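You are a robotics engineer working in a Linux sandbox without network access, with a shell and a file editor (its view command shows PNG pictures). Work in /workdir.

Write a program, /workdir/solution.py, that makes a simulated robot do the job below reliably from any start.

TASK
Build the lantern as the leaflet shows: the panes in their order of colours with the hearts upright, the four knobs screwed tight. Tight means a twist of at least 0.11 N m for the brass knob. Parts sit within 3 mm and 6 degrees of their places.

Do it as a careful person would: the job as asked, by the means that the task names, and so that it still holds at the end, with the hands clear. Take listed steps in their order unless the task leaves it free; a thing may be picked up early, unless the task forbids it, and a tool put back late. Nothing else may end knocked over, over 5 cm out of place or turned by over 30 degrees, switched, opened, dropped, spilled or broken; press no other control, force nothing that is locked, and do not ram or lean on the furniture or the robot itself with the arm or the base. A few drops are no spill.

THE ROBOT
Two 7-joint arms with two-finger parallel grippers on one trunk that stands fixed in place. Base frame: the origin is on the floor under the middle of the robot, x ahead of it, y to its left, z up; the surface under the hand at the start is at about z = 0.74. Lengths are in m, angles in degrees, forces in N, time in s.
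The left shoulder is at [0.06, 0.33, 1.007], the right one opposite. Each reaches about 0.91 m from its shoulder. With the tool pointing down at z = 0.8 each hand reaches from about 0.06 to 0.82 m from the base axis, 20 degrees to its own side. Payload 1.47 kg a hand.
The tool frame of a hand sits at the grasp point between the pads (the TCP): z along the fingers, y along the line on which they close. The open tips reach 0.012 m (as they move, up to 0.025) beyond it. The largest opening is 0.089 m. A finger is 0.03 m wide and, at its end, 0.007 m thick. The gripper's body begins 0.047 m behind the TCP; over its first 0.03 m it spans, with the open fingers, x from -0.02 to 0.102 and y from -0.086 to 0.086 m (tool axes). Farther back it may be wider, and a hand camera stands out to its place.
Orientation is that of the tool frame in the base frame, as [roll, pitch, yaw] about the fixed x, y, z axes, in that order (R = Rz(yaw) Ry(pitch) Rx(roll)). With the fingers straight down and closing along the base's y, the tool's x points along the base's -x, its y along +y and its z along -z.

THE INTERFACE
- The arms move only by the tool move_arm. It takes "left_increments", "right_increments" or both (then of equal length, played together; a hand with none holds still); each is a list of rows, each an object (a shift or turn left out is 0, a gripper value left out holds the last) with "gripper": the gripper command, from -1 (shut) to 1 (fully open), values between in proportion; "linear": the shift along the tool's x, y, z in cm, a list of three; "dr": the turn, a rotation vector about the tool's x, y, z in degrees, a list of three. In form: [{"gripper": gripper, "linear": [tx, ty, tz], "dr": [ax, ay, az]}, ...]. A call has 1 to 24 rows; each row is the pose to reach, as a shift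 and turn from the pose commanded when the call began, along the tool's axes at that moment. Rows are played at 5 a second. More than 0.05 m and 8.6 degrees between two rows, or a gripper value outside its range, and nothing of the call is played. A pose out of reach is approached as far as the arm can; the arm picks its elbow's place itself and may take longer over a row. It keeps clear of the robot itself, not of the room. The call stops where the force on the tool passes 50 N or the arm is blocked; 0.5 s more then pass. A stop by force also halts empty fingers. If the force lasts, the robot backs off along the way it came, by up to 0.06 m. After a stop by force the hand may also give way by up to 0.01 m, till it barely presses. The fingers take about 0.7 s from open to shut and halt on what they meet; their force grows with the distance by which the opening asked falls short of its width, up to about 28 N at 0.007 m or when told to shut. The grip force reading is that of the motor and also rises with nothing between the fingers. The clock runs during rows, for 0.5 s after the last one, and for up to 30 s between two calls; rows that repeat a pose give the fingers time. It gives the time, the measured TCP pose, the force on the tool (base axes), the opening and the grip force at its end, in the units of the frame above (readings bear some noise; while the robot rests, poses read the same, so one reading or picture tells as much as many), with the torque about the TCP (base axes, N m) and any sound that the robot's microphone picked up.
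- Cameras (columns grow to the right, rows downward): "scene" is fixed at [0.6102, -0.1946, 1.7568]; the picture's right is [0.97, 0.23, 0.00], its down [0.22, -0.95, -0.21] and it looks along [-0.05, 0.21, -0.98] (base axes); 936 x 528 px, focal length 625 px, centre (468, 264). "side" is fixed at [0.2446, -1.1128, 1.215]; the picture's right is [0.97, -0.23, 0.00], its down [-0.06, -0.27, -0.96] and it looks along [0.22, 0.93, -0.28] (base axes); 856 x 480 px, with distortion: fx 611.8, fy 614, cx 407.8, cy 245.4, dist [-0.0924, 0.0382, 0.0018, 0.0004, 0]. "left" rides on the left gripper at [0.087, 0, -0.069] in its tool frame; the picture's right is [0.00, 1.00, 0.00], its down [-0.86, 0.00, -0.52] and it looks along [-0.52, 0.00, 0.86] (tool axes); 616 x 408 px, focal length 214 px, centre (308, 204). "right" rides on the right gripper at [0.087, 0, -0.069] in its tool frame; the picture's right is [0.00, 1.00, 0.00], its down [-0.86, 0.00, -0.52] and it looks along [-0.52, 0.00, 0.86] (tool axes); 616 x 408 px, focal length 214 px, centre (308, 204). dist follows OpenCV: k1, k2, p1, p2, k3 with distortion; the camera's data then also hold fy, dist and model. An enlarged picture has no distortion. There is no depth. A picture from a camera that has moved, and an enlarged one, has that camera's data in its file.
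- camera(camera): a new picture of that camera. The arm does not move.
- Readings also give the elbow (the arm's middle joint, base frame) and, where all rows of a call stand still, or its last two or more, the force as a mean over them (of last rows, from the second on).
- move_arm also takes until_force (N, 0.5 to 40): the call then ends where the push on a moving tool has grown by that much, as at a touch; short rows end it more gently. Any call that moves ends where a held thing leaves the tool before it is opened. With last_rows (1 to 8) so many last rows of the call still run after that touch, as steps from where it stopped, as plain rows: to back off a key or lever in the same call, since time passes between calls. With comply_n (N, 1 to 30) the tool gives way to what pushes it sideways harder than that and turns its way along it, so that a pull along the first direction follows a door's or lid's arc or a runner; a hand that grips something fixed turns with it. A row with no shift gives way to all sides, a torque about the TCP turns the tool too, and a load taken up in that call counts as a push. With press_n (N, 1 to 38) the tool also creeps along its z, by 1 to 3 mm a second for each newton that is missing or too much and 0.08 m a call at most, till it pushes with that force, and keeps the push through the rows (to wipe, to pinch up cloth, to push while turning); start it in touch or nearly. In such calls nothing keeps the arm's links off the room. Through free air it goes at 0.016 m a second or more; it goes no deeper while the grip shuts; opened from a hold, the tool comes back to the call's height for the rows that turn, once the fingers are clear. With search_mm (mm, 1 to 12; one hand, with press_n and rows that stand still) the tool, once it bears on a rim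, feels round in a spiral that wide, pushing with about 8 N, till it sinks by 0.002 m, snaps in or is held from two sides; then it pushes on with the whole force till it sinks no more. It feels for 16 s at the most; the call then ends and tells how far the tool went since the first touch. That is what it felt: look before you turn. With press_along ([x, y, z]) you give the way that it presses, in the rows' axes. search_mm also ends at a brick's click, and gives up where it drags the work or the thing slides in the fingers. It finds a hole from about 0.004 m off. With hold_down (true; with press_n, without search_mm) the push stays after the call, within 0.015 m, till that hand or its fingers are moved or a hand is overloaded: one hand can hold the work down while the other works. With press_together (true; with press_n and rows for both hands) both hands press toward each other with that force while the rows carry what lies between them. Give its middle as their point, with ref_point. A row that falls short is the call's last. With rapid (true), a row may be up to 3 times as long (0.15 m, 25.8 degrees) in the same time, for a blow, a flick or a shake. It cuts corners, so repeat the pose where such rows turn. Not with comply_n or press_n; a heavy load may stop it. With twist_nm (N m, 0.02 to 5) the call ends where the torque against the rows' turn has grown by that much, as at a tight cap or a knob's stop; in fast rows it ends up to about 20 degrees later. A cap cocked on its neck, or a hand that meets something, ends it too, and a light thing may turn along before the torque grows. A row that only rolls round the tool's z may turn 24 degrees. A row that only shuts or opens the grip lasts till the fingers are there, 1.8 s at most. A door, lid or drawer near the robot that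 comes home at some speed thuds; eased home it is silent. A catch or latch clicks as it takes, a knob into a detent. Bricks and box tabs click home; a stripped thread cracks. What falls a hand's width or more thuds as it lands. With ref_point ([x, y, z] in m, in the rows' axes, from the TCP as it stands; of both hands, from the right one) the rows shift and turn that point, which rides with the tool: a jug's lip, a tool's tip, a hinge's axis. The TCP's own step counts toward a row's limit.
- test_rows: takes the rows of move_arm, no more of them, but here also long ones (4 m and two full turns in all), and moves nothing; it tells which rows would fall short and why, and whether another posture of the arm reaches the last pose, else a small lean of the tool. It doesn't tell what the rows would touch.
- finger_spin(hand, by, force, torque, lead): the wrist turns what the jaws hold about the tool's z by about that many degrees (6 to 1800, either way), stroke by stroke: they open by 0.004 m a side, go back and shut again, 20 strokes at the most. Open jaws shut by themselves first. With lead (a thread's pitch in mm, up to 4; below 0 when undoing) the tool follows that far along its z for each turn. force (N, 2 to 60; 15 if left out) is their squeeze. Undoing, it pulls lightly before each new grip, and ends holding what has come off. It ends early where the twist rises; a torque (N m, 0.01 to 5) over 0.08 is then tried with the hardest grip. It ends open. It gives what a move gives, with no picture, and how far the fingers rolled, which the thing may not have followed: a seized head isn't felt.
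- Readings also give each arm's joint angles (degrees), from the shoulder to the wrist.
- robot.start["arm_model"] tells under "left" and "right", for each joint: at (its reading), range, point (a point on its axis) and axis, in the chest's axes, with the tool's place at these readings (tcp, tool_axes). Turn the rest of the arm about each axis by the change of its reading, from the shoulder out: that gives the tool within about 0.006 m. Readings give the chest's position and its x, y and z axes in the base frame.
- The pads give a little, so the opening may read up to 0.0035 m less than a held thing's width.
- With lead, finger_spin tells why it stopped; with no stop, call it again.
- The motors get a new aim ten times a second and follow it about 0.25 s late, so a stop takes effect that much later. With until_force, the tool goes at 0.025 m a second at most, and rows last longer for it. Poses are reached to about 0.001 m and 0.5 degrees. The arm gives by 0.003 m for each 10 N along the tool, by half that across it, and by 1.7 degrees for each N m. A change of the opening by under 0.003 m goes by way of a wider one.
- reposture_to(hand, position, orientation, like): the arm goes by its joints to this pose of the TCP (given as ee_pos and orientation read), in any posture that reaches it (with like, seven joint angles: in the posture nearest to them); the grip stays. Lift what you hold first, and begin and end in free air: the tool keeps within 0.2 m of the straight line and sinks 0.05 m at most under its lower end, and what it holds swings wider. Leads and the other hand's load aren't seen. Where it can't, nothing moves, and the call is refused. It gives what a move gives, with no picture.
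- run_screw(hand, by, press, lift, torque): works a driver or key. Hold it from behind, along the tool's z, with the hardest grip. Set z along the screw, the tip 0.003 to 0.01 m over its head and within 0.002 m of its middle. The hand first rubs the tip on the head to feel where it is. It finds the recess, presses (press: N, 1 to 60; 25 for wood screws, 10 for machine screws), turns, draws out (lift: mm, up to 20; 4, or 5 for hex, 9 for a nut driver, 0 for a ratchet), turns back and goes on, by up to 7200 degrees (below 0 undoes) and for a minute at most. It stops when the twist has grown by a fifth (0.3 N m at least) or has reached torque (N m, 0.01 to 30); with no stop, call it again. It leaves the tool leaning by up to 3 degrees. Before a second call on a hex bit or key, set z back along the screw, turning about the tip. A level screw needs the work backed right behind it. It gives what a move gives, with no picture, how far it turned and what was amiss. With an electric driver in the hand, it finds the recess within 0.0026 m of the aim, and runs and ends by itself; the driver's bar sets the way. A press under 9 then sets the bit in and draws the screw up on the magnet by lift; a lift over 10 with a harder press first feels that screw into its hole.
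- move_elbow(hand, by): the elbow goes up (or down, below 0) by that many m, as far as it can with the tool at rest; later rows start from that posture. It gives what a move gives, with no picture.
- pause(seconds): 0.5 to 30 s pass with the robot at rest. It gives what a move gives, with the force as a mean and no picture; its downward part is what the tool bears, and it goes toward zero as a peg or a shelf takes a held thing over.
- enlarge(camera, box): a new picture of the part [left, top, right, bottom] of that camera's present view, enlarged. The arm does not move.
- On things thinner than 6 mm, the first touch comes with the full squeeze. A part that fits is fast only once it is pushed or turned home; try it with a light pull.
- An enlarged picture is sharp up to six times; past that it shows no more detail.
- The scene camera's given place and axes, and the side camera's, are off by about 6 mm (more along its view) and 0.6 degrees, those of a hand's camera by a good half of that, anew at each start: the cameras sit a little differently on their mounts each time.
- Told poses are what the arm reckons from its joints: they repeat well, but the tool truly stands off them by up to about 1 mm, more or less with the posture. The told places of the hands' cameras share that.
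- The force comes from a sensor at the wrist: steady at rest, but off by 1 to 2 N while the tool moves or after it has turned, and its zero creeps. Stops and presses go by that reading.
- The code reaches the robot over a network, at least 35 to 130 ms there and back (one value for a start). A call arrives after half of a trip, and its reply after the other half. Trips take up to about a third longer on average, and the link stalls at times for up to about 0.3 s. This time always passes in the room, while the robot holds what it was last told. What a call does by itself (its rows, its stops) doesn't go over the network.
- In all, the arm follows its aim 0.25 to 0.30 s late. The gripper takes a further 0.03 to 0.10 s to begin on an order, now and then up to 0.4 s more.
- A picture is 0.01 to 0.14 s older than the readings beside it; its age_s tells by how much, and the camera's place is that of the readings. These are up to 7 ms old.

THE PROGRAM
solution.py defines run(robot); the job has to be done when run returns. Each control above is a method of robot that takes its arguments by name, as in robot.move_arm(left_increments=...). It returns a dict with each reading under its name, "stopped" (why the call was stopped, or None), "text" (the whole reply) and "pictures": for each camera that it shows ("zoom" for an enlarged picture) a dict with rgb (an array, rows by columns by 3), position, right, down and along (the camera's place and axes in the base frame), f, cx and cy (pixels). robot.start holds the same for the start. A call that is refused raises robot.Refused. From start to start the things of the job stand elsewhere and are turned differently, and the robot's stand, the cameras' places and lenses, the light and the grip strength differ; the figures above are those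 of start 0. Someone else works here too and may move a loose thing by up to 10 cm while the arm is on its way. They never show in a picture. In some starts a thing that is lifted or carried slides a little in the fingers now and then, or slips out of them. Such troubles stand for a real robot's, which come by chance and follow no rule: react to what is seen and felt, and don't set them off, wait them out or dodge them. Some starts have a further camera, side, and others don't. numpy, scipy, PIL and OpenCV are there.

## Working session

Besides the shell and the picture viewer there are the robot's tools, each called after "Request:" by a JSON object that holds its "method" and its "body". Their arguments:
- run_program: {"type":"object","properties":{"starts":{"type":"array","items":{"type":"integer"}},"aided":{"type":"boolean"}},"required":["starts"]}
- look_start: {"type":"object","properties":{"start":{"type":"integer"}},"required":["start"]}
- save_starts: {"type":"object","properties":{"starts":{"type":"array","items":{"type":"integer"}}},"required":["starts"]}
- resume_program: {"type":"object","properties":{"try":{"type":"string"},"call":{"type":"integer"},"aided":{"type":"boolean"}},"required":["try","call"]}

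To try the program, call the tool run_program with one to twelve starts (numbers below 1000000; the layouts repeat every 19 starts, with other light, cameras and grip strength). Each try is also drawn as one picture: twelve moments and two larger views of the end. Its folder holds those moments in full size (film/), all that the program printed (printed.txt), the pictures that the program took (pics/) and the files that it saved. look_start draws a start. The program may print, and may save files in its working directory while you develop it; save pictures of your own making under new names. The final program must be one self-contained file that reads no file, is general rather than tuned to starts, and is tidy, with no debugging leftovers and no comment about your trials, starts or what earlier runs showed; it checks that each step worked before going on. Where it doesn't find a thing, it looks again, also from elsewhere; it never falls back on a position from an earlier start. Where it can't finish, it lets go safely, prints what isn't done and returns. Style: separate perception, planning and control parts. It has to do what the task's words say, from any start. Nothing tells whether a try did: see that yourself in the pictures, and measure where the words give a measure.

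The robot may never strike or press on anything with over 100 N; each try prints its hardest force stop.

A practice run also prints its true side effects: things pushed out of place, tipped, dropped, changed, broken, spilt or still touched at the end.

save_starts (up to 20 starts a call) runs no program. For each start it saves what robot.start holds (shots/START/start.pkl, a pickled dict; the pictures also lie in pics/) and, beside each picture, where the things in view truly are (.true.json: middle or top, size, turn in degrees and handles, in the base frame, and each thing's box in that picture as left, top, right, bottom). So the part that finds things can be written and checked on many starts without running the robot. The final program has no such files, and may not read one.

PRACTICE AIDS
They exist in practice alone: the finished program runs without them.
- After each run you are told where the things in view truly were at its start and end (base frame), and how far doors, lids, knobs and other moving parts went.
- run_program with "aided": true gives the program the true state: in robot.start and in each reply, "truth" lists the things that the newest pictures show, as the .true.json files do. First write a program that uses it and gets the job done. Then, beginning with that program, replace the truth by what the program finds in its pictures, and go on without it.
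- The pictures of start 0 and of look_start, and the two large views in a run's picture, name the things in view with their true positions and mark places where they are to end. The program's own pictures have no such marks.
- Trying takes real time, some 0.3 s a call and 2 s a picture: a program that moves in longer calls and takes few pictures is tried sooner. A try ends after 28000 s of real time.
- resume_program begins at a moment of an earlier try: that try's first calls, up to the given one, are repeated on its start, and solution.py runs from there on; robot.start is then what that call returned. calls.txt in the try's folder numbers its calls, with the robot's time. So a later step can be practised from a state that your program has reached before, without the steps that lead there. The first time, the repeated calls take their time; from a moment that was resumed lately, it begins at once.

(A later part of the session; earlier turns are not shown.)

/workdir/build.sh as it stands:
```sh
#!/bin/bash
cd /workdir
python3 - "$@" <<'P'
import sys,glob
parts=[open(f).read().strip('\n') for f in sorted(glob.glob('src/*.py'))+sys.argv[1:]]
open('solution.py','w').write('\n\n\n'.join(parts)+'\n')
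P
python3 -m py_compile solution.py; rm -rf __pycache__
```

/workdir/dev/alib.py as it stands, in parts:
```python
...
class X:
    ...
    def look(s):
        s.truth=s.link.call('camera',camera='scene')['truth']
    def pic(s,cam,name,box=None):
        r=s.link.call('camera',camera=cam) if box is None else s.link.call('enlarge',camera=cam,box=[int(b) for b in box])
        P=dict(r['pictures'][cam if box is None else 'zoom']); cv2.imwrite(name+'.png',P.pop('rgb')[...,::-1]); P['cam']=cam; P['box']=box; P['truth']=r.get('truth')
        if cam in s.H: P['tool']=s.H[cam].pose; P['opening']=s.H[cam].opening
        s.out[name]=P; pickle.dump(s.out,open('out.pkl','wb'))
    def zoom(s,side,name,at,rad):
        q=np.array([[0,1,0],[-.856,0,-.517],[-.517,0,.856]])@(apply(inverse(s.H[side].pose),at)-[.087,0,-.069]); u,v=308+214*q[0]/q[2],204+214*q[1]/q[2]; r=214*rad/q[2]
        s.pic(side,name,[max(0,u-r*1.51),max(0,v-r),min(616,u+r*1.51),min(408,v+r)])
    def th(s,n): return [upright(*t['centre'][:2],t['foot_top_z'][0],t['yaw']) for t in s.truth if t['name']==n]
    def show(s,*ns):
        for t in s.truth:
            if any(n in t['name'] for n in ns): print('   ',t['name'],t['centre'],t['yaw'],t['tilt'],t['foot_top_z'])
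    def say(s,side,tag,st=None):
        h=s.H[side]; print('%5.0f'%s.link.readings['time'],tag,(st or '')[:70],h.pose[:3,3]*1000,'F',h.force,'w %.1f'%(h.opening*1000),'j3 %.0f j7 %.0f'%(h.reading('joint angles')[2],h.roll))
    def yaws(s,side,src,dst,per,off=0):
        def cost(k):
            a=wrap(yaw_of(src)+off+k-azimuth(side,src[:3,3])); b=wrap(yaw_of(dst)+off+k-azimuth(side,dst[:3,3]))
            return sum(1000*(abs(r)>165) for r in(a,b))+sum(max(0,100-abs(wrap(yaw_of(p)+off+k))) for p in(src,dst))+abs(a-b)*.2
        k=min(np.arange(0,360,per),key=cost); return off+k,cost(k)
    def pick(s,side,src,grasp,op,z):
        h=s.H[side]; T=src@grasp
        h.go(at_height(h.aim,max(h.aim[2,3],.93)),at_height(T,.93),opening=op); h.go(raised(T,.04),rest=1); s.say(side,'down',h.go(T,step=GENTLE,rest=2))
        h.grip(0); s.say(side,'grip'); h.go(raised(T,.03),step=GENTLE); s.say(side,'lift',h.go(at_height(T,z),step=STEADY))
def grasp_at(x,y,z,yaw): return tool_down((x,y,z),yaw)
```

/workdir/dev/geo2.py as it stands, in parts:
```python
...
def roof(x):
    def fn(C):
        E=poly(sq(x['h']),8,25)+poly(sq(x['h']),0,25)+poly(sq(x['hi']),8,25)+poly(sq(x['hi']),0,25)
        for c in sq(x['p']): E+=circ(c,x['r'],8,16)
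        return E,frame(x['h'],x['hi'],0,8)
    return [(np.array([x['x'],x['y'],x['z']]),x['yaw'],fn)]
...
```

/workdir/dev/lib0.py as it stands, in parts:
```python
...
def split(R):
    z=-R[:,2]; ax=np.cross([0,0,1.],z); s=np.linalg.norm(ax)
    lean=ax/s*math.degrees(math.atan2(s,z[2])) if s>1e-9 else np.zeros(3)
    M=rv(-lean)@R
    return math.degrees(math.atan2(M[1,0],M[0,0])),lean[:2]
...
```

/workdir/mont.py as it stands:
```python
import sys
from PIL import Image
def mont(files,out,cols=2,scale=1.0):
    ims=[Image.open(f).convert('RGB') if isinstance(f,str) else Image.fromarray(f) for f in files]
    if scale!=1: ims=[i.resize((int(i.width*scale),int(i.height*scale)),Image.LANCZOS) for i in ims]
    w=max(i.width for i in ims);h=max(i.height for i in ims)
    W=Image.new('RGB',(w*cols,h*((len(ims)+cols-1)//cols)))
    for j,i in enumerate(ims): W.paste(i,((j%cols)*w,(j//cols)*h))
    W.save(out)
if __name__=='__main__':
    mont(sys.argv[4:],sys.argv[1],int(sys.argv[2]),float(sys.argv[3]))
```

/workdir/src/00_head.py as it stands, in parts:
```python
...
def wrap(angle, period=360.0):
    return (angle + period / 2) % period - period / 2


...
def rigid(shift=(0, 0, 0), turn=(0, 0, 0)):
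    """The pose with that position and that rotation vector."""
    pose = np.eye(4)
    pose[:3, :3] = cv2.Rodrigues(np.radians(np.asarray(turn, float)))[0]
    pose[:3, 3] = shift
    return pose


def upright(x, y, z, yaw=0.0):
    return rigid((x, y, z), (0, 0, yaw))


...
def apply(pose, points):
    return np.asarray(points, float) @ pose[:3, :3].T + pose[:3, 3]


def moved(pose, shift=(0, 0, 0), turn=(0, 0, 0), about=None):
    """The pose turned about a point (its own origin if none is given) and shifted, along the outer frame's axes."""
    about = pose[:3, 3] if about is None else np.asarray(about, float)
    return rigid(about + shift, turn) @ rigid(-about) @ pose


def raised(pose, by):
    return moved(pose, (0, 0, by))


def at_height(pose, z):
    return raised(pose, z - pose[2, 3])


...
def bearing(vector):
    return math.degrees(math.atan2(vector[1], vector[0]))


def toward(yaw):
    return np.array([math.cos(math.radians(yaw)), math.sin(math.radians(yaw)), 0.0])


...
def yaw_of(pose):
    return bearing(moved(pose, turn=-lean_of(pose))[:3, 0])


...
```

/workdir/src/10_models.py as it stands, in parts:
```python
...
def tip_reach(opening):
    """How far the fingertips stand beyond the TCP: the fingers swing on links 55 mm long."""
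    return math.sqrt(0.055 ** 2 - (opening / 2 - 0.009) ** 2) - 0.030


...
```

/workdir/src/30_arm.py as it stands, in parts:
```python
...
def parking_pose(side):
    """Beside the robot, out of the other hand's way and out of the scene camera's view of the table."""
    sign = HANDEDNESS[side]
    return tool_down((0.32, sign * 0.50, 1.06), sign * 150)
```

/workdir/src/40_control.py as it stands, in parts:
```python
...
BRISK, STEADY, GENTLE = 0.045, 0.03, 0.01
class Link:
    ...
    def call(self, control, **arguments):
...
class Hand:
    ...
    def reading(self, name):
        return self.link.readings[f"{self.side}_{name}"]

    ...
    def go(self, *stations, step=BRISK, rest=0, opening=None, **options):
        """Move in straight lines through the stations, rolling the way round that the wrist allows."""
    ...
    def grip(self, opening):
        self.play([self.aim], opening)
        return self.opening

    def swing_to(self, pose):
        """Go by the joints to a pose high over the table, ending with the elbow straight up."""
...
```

View /workdir/v/a.png

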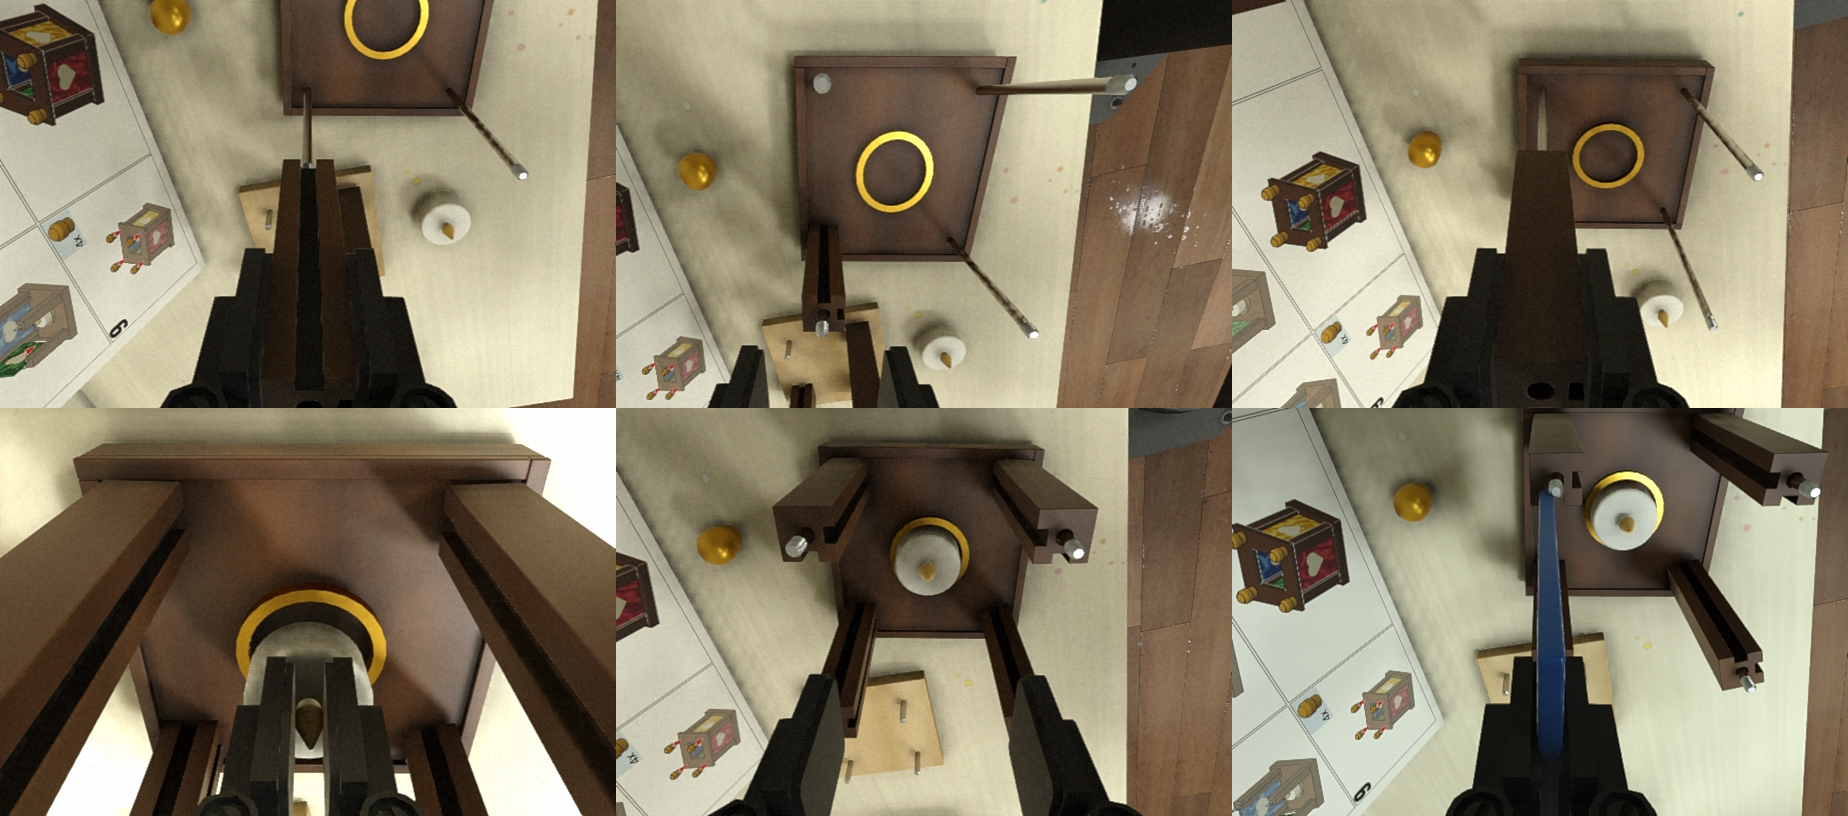

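```bash
cd /workdir && grep -n reposture runs/007_start1[37]/calls.txt; cat >> dev/alib.py <<'E'
def lantern(x):
    x.look(); B=x.th('lantern base')[0]; P=np.array([p[:3,3] for p in x.th('grooved post')]); c=(P.sum(0)+B[:3,3])/5 if len(P)==4 else B[:3,3]
    y0=wrap(yaw_of(B),90); y=y0+np.mean([0]+[wrap(bearing(p-c)-45-y0,90) for p in P]); return upright(c[0],c[1],.74,y)
HOPS=[(0,0)]+[(r*np.cos(a),r*np.sin(a)) for r,n in((.0014,6),(.0028,10)) for a in np.arange(n)*2*np.pi/n]
def hop(x,side,tag,top,depth=.004):
    h=x.H[side]; h.go(at_height(top,h.aim[2,3]),step=STEADY); h.go(raised(top,.006),step=GENTLE,rest=3); x.say(side,tag+' over')
    x.zoom(side,tag+'_over',apply(h.pose,(0,0,.03)),.05); x.pic(side,tag+'_overfull')
    for d in HOPS:
        t=moved(top,(*d,0)); h.go(raised(h.aim,t[2,3]+.002-h.aim[2,3]),raised(t,.002),step=GENTLE,rest=2)
        st=h.go(raised(t,-depth),step=.0015,until_force=2.5); x.say(side,tag+' enter',st and 'stop')
        if not st: return True
E
cat > dev/a2.py <<'E'
def run(robot):
    x=X(robot); L,R=x.H['left'],x.H['right']; B=lantern(x); roof=x.th('roof frame')[0]; knobs=x.th('brass knob'); inside=roof[0,3]>.6
    best=min([(x.yaws('left',roof,B@upright(0,0,.118,a),90),a) for a in(0,90,180,270)],key=lambda r:r[0][1]); dst=B@upright(0,0,.118,best[1]); yaw=best[0][0]
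    if inside:
        G=grasp_at(0,0,tip_reach(.04)+.0015,yaw); T=roof@G; L.go(at_height(T,.93),opening=.038); L.go(raised(T,.03),rest=1); x.say('left','down',L.go(T,step=.005,rest=2)); L.grip(.089); x.say('left','grip'); L.go(raised(T,.03),step=GENTLE); x.say('left','lift',L.go(at_height(T,.92),step=STEADY)); op=.038
    else:
        G=min([grasp_at(*(s*.0455*toward(yaw+90))[:2],tip_reach(.031)+.0012,yaw) for s in(1,-1)],key=lambda g:(roof@g)[0,3]); x.pick('left',roof,G,.05,.92); op=.045
    hop(x,'left','roof',raised(dst@G,.015),.006)
    x.say('left','seat',L.go(raised(L.aim,-.013),step=.003,until_force=5)); L.grip(op); L.go(at_height(L.aim,.94),rest=2); x.zoom('left','roof_after',apply(B,(0,0,.12)),.09)
    L.swing_to(parking_pose('left'))
    for k,(cx,cy) in enumerate([(-1,-1),(1,1),(1,-1)]):
        B=lantern(x); x.show('roof f','base'); src=knobs[k]; dst=B@upright(cx*.045,cy*.045,.133); src=upright(*src[:3,3],-110); dst=upright(*dst[:3,3],-110)
        G=grasp_at(0,0,.033,0); x.pick('right',src,G,.04,.93); top=dst@G
        R.go(at_height(top,.93),step=STEADY); R.go(raised(top,.006),step=GENTLE,rest=3); x.zoom('right',f'knob{k}_over',apply(R.pose,(0,0,.03)),.04)
        x.say('right','touch %.1f'%(top[2,3]*1000),R.go(raised(top,-.008),step=.0015,until_force=3) and 'stop')
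        if k==0:
            for n in range(3): x.say('right','turn',R.go(R.aim@rigid(turn=(0,0,12)),press_n=3)); print(R.reading('wrist_torque'))
        for n in range(8):
            r=x.link.call('finger_spin',hand='right',by=360 if k==0 else 1800,lead=1.0,torque=[.08,.15,.25][k]); R.aim=R.pose; x.say('right','spin'); print(r['stopped'],r['text'].split('chest axes')[1][60:500],r['right_wrist_torque'])
            x.zoom('right',f'knob{k}_{n}',apply(R.pose,(0,0,.03)),.04); print([(t['centre'],t['yaw'],t['tilt'],t['foot_top_z']) for t in x.out[f'knob{k}_{n}']['truth'] if 'knob' in t['name'] and t['centre'][2]>.8])
            if k==0 and n==0: print(r['text'][:200])
            if r['stopped']: break
        R.grip(.04); R.go(at_height(R.aim,.94))
    R.swing_to(parking_pose('right'))
E
./build.sh dev/alib.py dev/a2.py
```

```text
runs/007_start13/calls.txt:1:1 6.1 s reposture_to
runs/007_start13/calls.txt:2:2 11.9 s reposture_to
runs/007_start13/calls.txt:90:90 183.3 s reposture_to
runs/007_start13/calls.txt:162:162 346.4 s reposture_to
runs/007_start17/calls.txt:1:1 5.9 s reposture_to
runs/007_start17/calls.txt:2:2 11.7 s reposture_to
runs/007_start17/calls.txt:89:89 186.7 s reposture_to
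runs/007_start17/calls.txt:160:160 359.0 s reposture_to
```

Request:
{"method": "resume_program", "body": {"try": "007_start17", "call": 89, "aided": true}}

```text
start 17: the program ran to its end; ended at 799 s after 86 calls; force stops 0; side effects: none; picture: runs/008_start17/film.png
truly, at the start (base frame, m): lantern base middle [0.511, -0.054, 0.806], turned -143.0 degrees; grooved post middle [0.553, 0.129, 0.802], turned -92.0 degrees; grooved post middle [0.551, 0.069, 0.802], turned -2.0 degrees; grooved post middle [0.613, 0.127, 0.802], turned -92.0 degrees; grooved post middle [0.611, 0.067, 0.802], turned 178.0 degrees; red pane middle [0.606, -0.197, 0.799], turned -82.0 degrees; yellow pane middle [0.517, -0.21, 0.799], turned -82.0 degrees; blue pane middle [0.651, -0.191, 0.799], turned -82.0 degrees; green pane middle [0.562, -0.204, 0.799], turned -82.0 degrees; battery tea light middle [0.44, 0.128, 0.759], turned -50.0 degrees; roof frame middle [0.517, 0.294, 0.764], turned -81.0 degrees; brass knob middle [0.678, -0.275, 0.753], turned 126.0 degrees; brass knob middle [0.491, -0.288, 0.753], turned 127.0 degrees; brass knob middle [0.449, -0.263, 0.753], turned -85.0 degrees; brass knob middle [0.474, -0.345, 0.753], turned 23.0 degrees; pane rack middle [0.584, -0.201, 0.754], turned -82.0 degrees
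truly, at the end (base frame, m): lantern base middle [0.54, -0.014, 0.806], turned 149.0 degrees; grooved post middle [0.556, -0.076, 0.808], turned 59.0 degrees; grooved post middle [0.478, -0.031, 0.808], turned -30.0 degrees; grooved post middle [0.524, 0.047, 0.808], turned -120.0 degrees; grooved post middle [0.602, 0.001, 0.808], turned 150.0 degrees; red pane middle [0.606, -0.197, 0.799], turned -82.0 degrees; yellow pane middle [0.517, -0.21, 0.799], turned -82.0 degrees; blue pane middle [0.651, -0.191, 0.799], turned -82.0 degrees; green pane middle [0.562, -0.204, 0.799], turned -82.0 degrees; battery tea light middle [0.54, -0.013, 0.777], turned -115.0 degrees; roof frame middle [0.54, -0.015, 0.862], turned 149.0 degrees; brass knob middle [0.479, -0.03, 0.879], turned 53.0 degrees; brass knob middle [0.602, 0.002, 0.879], turned 38.0 degrees; brass knob middle [0.556, -0.076, 0.879], turned 135.0 degrees; brass knob middle [0.474, -0.345, 0.753], turned 23.0 degrees; roof rest middle [0.517, 0.294, 0.75], turned -81.0 degrees
0.055, 0.862] -145.0 0 [0.858, 0.866]
  427 down  [ 491.1 -288.5  773.6] F [ 0.2  0.2 -0.1] w 39.6 j3 -1 j7 -115
  428 grip  [ 491.  -288.6  773.5] F [-0.2  0.4  0.1] w 22.1 j3 -1 j7 -115
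  432 lift  [ 491.  -287.4  930. ] F [-0.1  0.3 -0.9] w 22.1 j3 -1 j7 -116
  440 touch 906.0 stop [516.1   8.3 903.7] F [0.1 0.2 0.1] w 21.5 j3 12 j7 -150
  498 spin  [519.    9.7 902.9] F [ 0.3  0.  -0.3] w 32.7 j3 -3 j7 -156
None s rolled: 910.0
strokes: 6 [0.01, 0.03, 0.0]
[([0.494, -0.115, 0.879], 117.0, 0, [0.866, 0.892]), ([0.519, 0.009, 0.882], -59.0, 0, [0.869, 0.895])]
  568 spin  [520.6  11.4 901.7] F [ 0.9 -0.1  0. ] w 32.7 j3 -7 j7 -155
None s rolled: 1080.0
strokes: 7 [0.02, 0.12, 0.01]
[([0.495, -0.113, 0.879], 117.0, 0, [0.866, 0.892]), ([0.521, 0.012, 0.879], -58.0, 0, [0.866, 0.892])]
  600 spin  [521.3   9.8 901.5] F [ 0.4  0.3 -0.3] w 32.7 j3 15 j7 -7
the twist at the wrist rose to the torque asked for s rolled: 193.0
strokes: 4
stopped: the twist at the wrist rose to the torque asked for [-0.03, 0.05, 0.01]
[([0.482, -0.111, 0.879], 111.0, 0, [0.866, 0.892]), ([0.521, 0.011, 0.879], 96.0, 0, [0.866, 0.892])]
    lantern base [0.501, -0.05, 0.806] -152.0 0 [0.74, 0.873]
    roof frame [0.502, -0.05, 0.862] -153.0 0 [0.858, 0.866]
  612 down  [ 449.3 -262.9  774. ] F [ 0.6  0.1 -0.2] w 39.6 j3 1 j7 -120
  612 grip  [ 449.3 -262.9  774. ] F [ 0.4 -0.2 -0.2] w 21.5 j3 1 j7 -121
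  616 lift  [ 448.8 -263.3  931. ] F [ 0.4  0.3 -1. ] w 21.5 j3 1 j7 -120
  623 touch 906.0 stop [562.9 -69.5 904.9] F [-0.2  0.1 -3.3] w 21.5 j3 10 j7 -141
  682 spin  [562.3 -72.6 907.9] F [-0.2  0.3  0.2] w 32.7 j3 -6 j7 -156
None s rolled: 920.0
strokes: 6 [-0.05, -0.03, -0.01]
[([0.482, -0.112, 0.879], 110.0, 0, [0.866, 0.892]), ([0.522, 0.009, 0.879], 95.0, 0, [0.866, 0.892]), ([0.562, -0.072, 0.882], 76.0, 0, [0.869, 0.895])]
  751 spin  [562.5 -75.3 907.4] F [-0.1  0.   0.3] w 32.7 j3 -10 j7 -156
None s rolled: 1080.0
strokes: 7 [-0.01, -0.01, -0.01]
[([0.481, -0.113, 0.879], 108.0, 0, [0.866, 0.892]), ([0.524, 0.006, 0.879], 94.0, 0, [0.866, 0.892]), ([0.563, -0.075, 0.879], 77.0, 0, [0.866, 0.892])]
  795 spin  [559.1 -75.7 907.8] F [0.  0.  0.1] w 33.7 j3 7 j7 -38
the twist at the wrist rose to the torque asked for s rolled: 257.0
strokes: 5
stopped: the twist at the wrist rose to the torque asked for [-0.01, 0.0, -0.02]
[([0.479, -0.03, 0.879], 53.0, 0, [0.866, 0.892]), ([0.602, 0.002, 0.879], 38.0, 0, [0.866, 0.892]), ([0.556, -0.076, 0.879], 135.0, 0, [0.866, 0.892])]
```

Request:
{"method": "resume_program", "body": {"try": "007_start13", "call": 90, "aided": true}}

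```text
start 13: the program ran to its end; ended at 688 s after 84 calls; force stops 0; side effects: none; picture: runs/009_start13/film.png
truly, at the start (base frame, m): lantern base middle [0.54, 0.044, 0.806], turned -15.0 degrees; grooved post middle [0.481, 0.25, 0.802], turned -101.0 degrees; grooved post middle [0.469, 0.192, 0.802], turned -11.0 degrees; grooved post middle [0.54, 0.239, 0.802], turned -101.0 degrees; grooved post middle [0.528, 0.18, 0.802], turned 169.0 degrees; red pane middle [0.596, -0.102, 0.799], turned -90.0 degrees; yellow pane middle [0.506, -0.102, 0.799], turned -90.0 degrees; blue pane middle [0.641, -0.103, 0.799], turned -90.0 degrees; green pane middle [0.551, -0.102, 0.799], turned -90.0 degrees; battery tea light middle [0.415, 0.008, 0.759], turned 174.0 degrees; roof frame middle [0.651, 0.388, 0.764], turned -69.0 degrees; brass knob middle [0.691, -0.236, 0.753], turned -62.0 degrees; brass knob middle [0.573, -0.249, 0.753], turned 75.0 degrees; brass knob middle [0.686, -0.182, 0.753], turned 62.0 degrees; brass knob middle [0.426, -0.185, 0.753], turned -127.0 degrees; post stand middle [0.504, 0.215, 0.757], turned -101.0 degrees
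truly, at the end (base frame, m): lantern base middle [0.546, 0.065, 0.806], turned -66.0 degrees; grooved post middle [0.569, 0.124, 0.808], turned -157.0 degrees; grooved post middle [0.487, 0.088, 0.808], turned -66.0 degrees; grooved post middle [0.523, 0.006, 0.808], turned 24.0 degrees; grooved post middle [0.605, 0.042, 0.808], turned 114.0 degrees; red pane middle [0.596, -0.102, 0.799], turned -90.0 degrees; yellow pane middle [0.506, -0.102, 0.799], turned -90.0 degrees; blue pane middle [0.641, -0.104, 0.799], turned -91.0 degrees; green pane middle [0.551, -0.102, 0.799], turned -90.0 degrees; battery tea light middle [0.546, 0.066, 0.777], turned 125.0 degrees; roof frame middle [0.649, 0.393, 0.764], turned -69.0 degrees; brass knob middle [0.487, 0.089, 0.879], turned -151.0 degrees; brass knob middle [0.605, 0.042, 0.879], turned 43.0 degrees; brass knob middle [0.664, -0.062, 0.753], turned -50.0 degrees; brass knob middle [0.426, -0.185, 0.753], turned -127.0 degrees
2.5 j3 18 j7 -12
None s rolled: 360.0
strokes: 4 [0.07, 0.02, -0.01]
[([0.477, 0.013, 0.88], -102.0, 0, [0.867, 0.893])]
  407 spin  [475.7  14.5 898.4] F [-0.1 -0.3 -0.1] w 32.5 j3 17 j7 -13
None s rolled: 360.0
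strokes: 4 [0.05, 0.0, 0.0]
[([0.477, 0.015, 0.879], -103.0, 0, [0.866, 0.892])]
  419 spin  [474.7  14.6 898.1] F [ 0.  -0.3 -0.3] w 32.5 j3 16 j7 -25
the twist at the wrist rose to the torque asked for s rolled: 10.0
strokes: 2
stopped: the twist at the wrist rose to the torque asked for [0.05, 0.01, -0.02]
[([0.478, 0.014, 0.879], -116.0, 0, [0.866, 0.892])]
    lantern base [0.54, 0.029, 0.806] -32.0 0 [0.74, 0.873]
    roof frame [0.649, 0.393, 0.764] -69.0 0 [0.76, 0.768]
  430 down  [ 573.7 -248.7  773.2] F [0.1 0.1 0. ] w 39.5 j3 -6 j7 -116
  431 grip  [ 573.7 -248.7  773.1] F [-0.1  0.  -0.2] w 21.6 j3 -6 j7 -116
  434 lift  [ 572.9 -248.8  931. ] F [-0.2 -0.1 -0.7] w 21.6 j3 -7 j7 -118
  442 touch 906.0 stop [602.3  43.5 903.9] F [0.4 0.5 0.3] w 21.6 j3 0 j7 -145
  511 spin  [603.7  42.6 901.9] F [-0.2  0.2 -0.6] w 32.8 j3 -16 j7 -159
None s rolled: 1100.0
strokes: 7 [-0.04, -0.02, 0.0]
[([0.48, 0.016, 0.879], -118.0, 0, [0.866, 0.892]), ([0.604, 0.042, 0.881], 55.0, 0, [0.868, 0.894])]
  581 spin  [605.9  40.6 900.5] F [-0.3 -0.3 -0.2] w 32.8 j3 -18 j7 -158
None s rolled: 1080.0
strokes: 7 [0.05, -0.04, 0.0]
[([0.478, 0.054, 0.879], -135.0, 0, [0.866, 0.892]), ([0.605, 0.042, 0.879], 57.0, 0, [0.866, 0.892])]
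  601 spin  [606.   41.1 900.3] F [-0.3 -0.4 -0.4] w 32.8 j3 11 j7 -4
the twist at the wrist rose to the torque asked for s rolled: 1.0
strokes: 2
stopped: the twist at the wrist rose to the torque asked for [0.06, -0.05, 0.0]
[([0.487, 0.089, 0.879], -151.0, 0, [0.866, 0.892]), ([0.605, 0.042, 0.879], 43.0, 0, [0.866, 0.892])]
    lantern base [0.546, 0.065, 0.806] -66.0 0 [0.74, 0.873]
    roof frame [0.649, 0.393, 0.764] -69.0 0 [0.76, 0.768]
  612 down  [ 686.3 -181.8  773.4] F [-0.3 -0.1 -0.7] w 39.5 j3 -14 j7 -116
  613 grip  [ 686.3 -181.8  773.4] F [-0.3 -0.1 -0.7] w 21.6 j3 -14 j7 -116
  616 lift  [ 685.3 -182.3  930.1] F [-0.2  0.  -1.2] w 21.6 j3 -17 j7 -118
  623 touch 906.0 stop [607.   43.1 924.6] F [-0.5  0.   0.8] w 21.6 j3 -13 j7 -140
  683 spin  [607.4  41.  923.8] F [0.1 0.  0. ] w 0.0 j3 13 j7 11
the grip shut on nothing  thud
fingers rolled: 740.0
strokes: 5
stopped: the grip shut on nothing [0.0, 0.02, 0.01]
[([0.487, 0.089, 0.879], -151.0, 0, [0.866, 0.892]), ([0.605, 0.042, 0.879], 43.0, 0, [0.866, 0.892])]
```

```bash
cd /workdir && head -62 runs/008_start17/printed.txt | grep -vE "^(left|time|right)" | cut -c1-150; echo; head -8 runs/009_start13/printed.txt | cut -c1-150;  python3 mont.py v/a.png 3 1 runs/008_start17/{roof_overfull,roof_after,knob0_over,knob0_0,knob1_2,knob2_2}.png
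```

```text
  199 down  [471.6 286.3 785.5] F [-0.6  0.8  1.2] w 50.5 j3 -10 j7 -77
  200 grip  [471.5 286.3 785.6] F [-0.5  0.7  1.4] w 30.7 j3 -10 j7 -77
  204 lift  [471.5 287.1 919.8] F [-0.7  0.7  0.2] w 30.7 j3 -10 j7 -74
  209 roof over  [482.8 -14.7 904.1] F [-0.2  0.1 -0.4] w 30.7 j3 3 j7 -105
  213 roof enter  [483.1 -14.9 892.8] F [-0.1  0.  -0.8] w 30.7 j3 3 j7 -105
  215 seat stopped in row 7 (left hand): the force on the tool changed by as much [483.1 -15.2 883.4] F [-0.2  0.   0.3] w 30.7 j3 4 j7 -105
    lantern base [0.509, -0.052, 0.806] -145.0 0 [0.74, 0.873]
    roof frame [0.509, -0.052, 0.862] -145.0 0 [0.858, 0.866]
  230 down  [ 678.3 -275.3  773.2] F [-0.4  0.2 -0.3] w 39.6 j3 16 j7 -123
  232 grip  [ 678.4 -275.4  773.2] F [-0.2  0.  -0.1] w 22.1 j3 16 j7 -123
  235 lift  [ 678.2 -274.2  930.4] F [ 0.2  0.6 -0.9] w 22.1 j3 19 j7 -121
  242 touch 906.0 stop [ 499.1 -115.2  904.2] F [-0.8 -0.7 -0.6] w 22.1 j3 26 j7 -139
  243 turn  [ 499.2 -115.1  904.1] F [-0.9 -3.4  1.4] w 22.1 j3 25 j7 -151
[0.0, 0.02, 0.01]
  244 turn  [ 499.2 -115.1  904.1] F [-1.6 -2.7  1.4] w 22.1 j3 24 j7 -163
[-0.01, -0.05, 0.02]
  245 turn  [ 499.2 -115.1  904. ] F [-2.2 -3.6  3.1] w 22.1 j3 23 j7 -175
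[-0.01, -0.02, 0.02]
  280 spin  [ 497.9 -115.2  903.6] F [-0.1  0.  -0.5] w 32.7 j3 24 j7 5
None s rolled: 360.0
strokes: 4 [0.0, 0.0, 0.0]
[([0.498, -0.115, 0.883], 90.0, 0, [0.87, 0.896])]
  308 spin  [ 497.6 -115.8  902.4] F [ 0.2  0.  -0.4] w 32.7 j3 19 j7 6
None s rolled: 360.0
strokes: 4 [0.0, 0.03, -0.01]
[([0.497, -0.115, 0.882], 91.0, 0, [0.869, 0.895])]
  336 spin  [ 497.6 -115.8  901.8] F [-0.1  0.2  0. ] w 32.3 j3 17 j7 6
None s rolled: 360.0
strokes: 4 [-0.04, -0.01, -0.01]
[([0.497, -0.116, 0.881], 91.0, 0, [0.868, 0.894])]
  364 spin  [ 496.1 -116.5  901.1] F [-0.1  0.5 -0.1] w 32.7 j3 15 j7 6
None s rolled: 360.0
strokes: 4 [-0.08, -0.03, -0.02]
[([0.496, -0.116, 0.88], 91.0, 0, [0.867, 0.893])]
  392 spin  [ 496.8 -117.2  900. ] F [ 0.2  0.2 -0.1] w 32.7 j3 14 j7 6
None s rolled: 360.0
strokes: 4 [-0.04, 0.03, -0.01]
[([0.496, -0.117, 0.88], 91.0, 0, [0.867, 0.893])]
  418 spin  [ 494.7 -117.7  899.9] F [ 0.   0.3 -0.3] w 32.7 j3 8 j7 -87
the twist at the wrist rose to the torque asked for s rolled: 288.0
strokes: 4
stopped: the twist at the wrist rose to the torque asked for [-0.05, -0.02, -0.02]
[([0.495, -0.118, 0.879], 118.0, 0, [0.866, 0.892])]
    lantern base [0.506, -0.055, 0.806] -145.0 0 [0.74, 0.873]
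    roof frame [0.506, -0.055, 0.862] -145.0 0 [0.858, 0.866]
  427 down  [ 491.1 -288.5  773.6] F [ 0.2  0.2 -0.1] w 39.6 j3 -1 j7 -115
  428 grip  [ 491.  -288.6  773.5] F [-0.2  0.4  0.1] w 22.1 j3 -1 j7 -115
  432 lift  [ 491.  -287.4  930. ] F [-0.1  0.3 -0.9] w 22.1 j3 -1 j7 -116
  440 touch 906.0 stop [516.1   8.3 903.7] F [0.1 0.2 0.1] w 21.5 j3 12 j7 -150
  498 spin  [519.    9.7 902.9] F [ 0.3  0.  -0.3] w 32.7 j3 -3 j7 -156
None s rolled: 910.0
strokes: 6 [0.01, 0.03, 0.0]
[([0.494, -0.115, 0.879], 117.0, 0, [0.866, 0.892]), ([0.519, 0.009, 0.882], -59.0, 0, [0.869, 0.895])]
  568 spin  [520.6  11.4 901.7] F [ 0.9 -0.1  0. ] w 32.7 j3 -7 j7 -155
None s rolled: 1080.0
strokes: 7 [0.02, 0.12, 0.01]

  198 down  [650.6 387.7 785. ] F [-0.8  0.3 -0.1] w 37.7 j3 2 j7 -163
  199 grip  [650.6 387.7 785.1] F [-0.7  0.  -0.5] w 88.4 j3 2 j7 -163
  202 lift  [650.5 387.9 920.1] F [-0.6 -0.1 -0.2] w 88.4 j3 4 j7 -164
  208 roof over  [536.6  43.7 905.7] F [-0.7  0.2 -0.3] w 88.4 j3 8 j7 -74
  212 roof enter  [536.6  44.  892.7] F [ 0.1 -0.1  0.1] w 88.4 j3 8 j7 -74
  214 seat  [536.6  44.1 879.2] F [-0.1  0.   0. ] w 88.4 j3 8 j7 -74
    lantern base [0.536, 0.044, 0.806] -17.0 0 [0.74, 0.873]
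    roof frame [0.649, 0.393, 0.764] -69.0 0 [0.76, 0.768]
```

View /workdir/v/a.png

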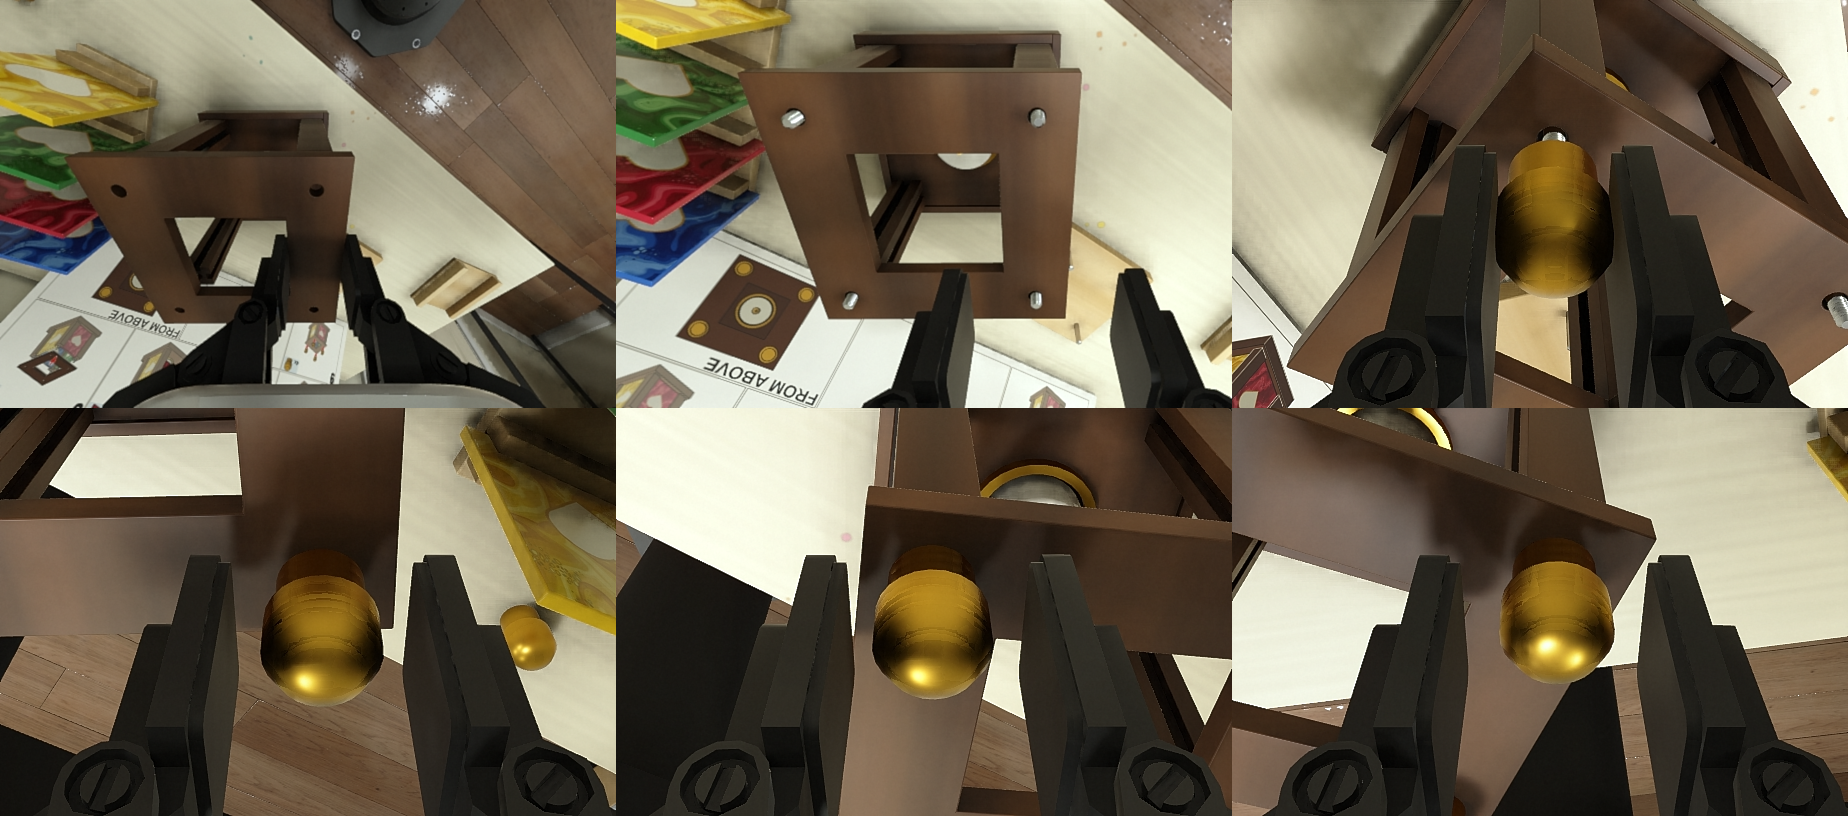

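```bash
cd /workdir
python3 mont.py v/a.png 3 0.66 runs/006_start{3,8,11,13,18,24,31,35}/scene.png
```

```text
(no output)
```

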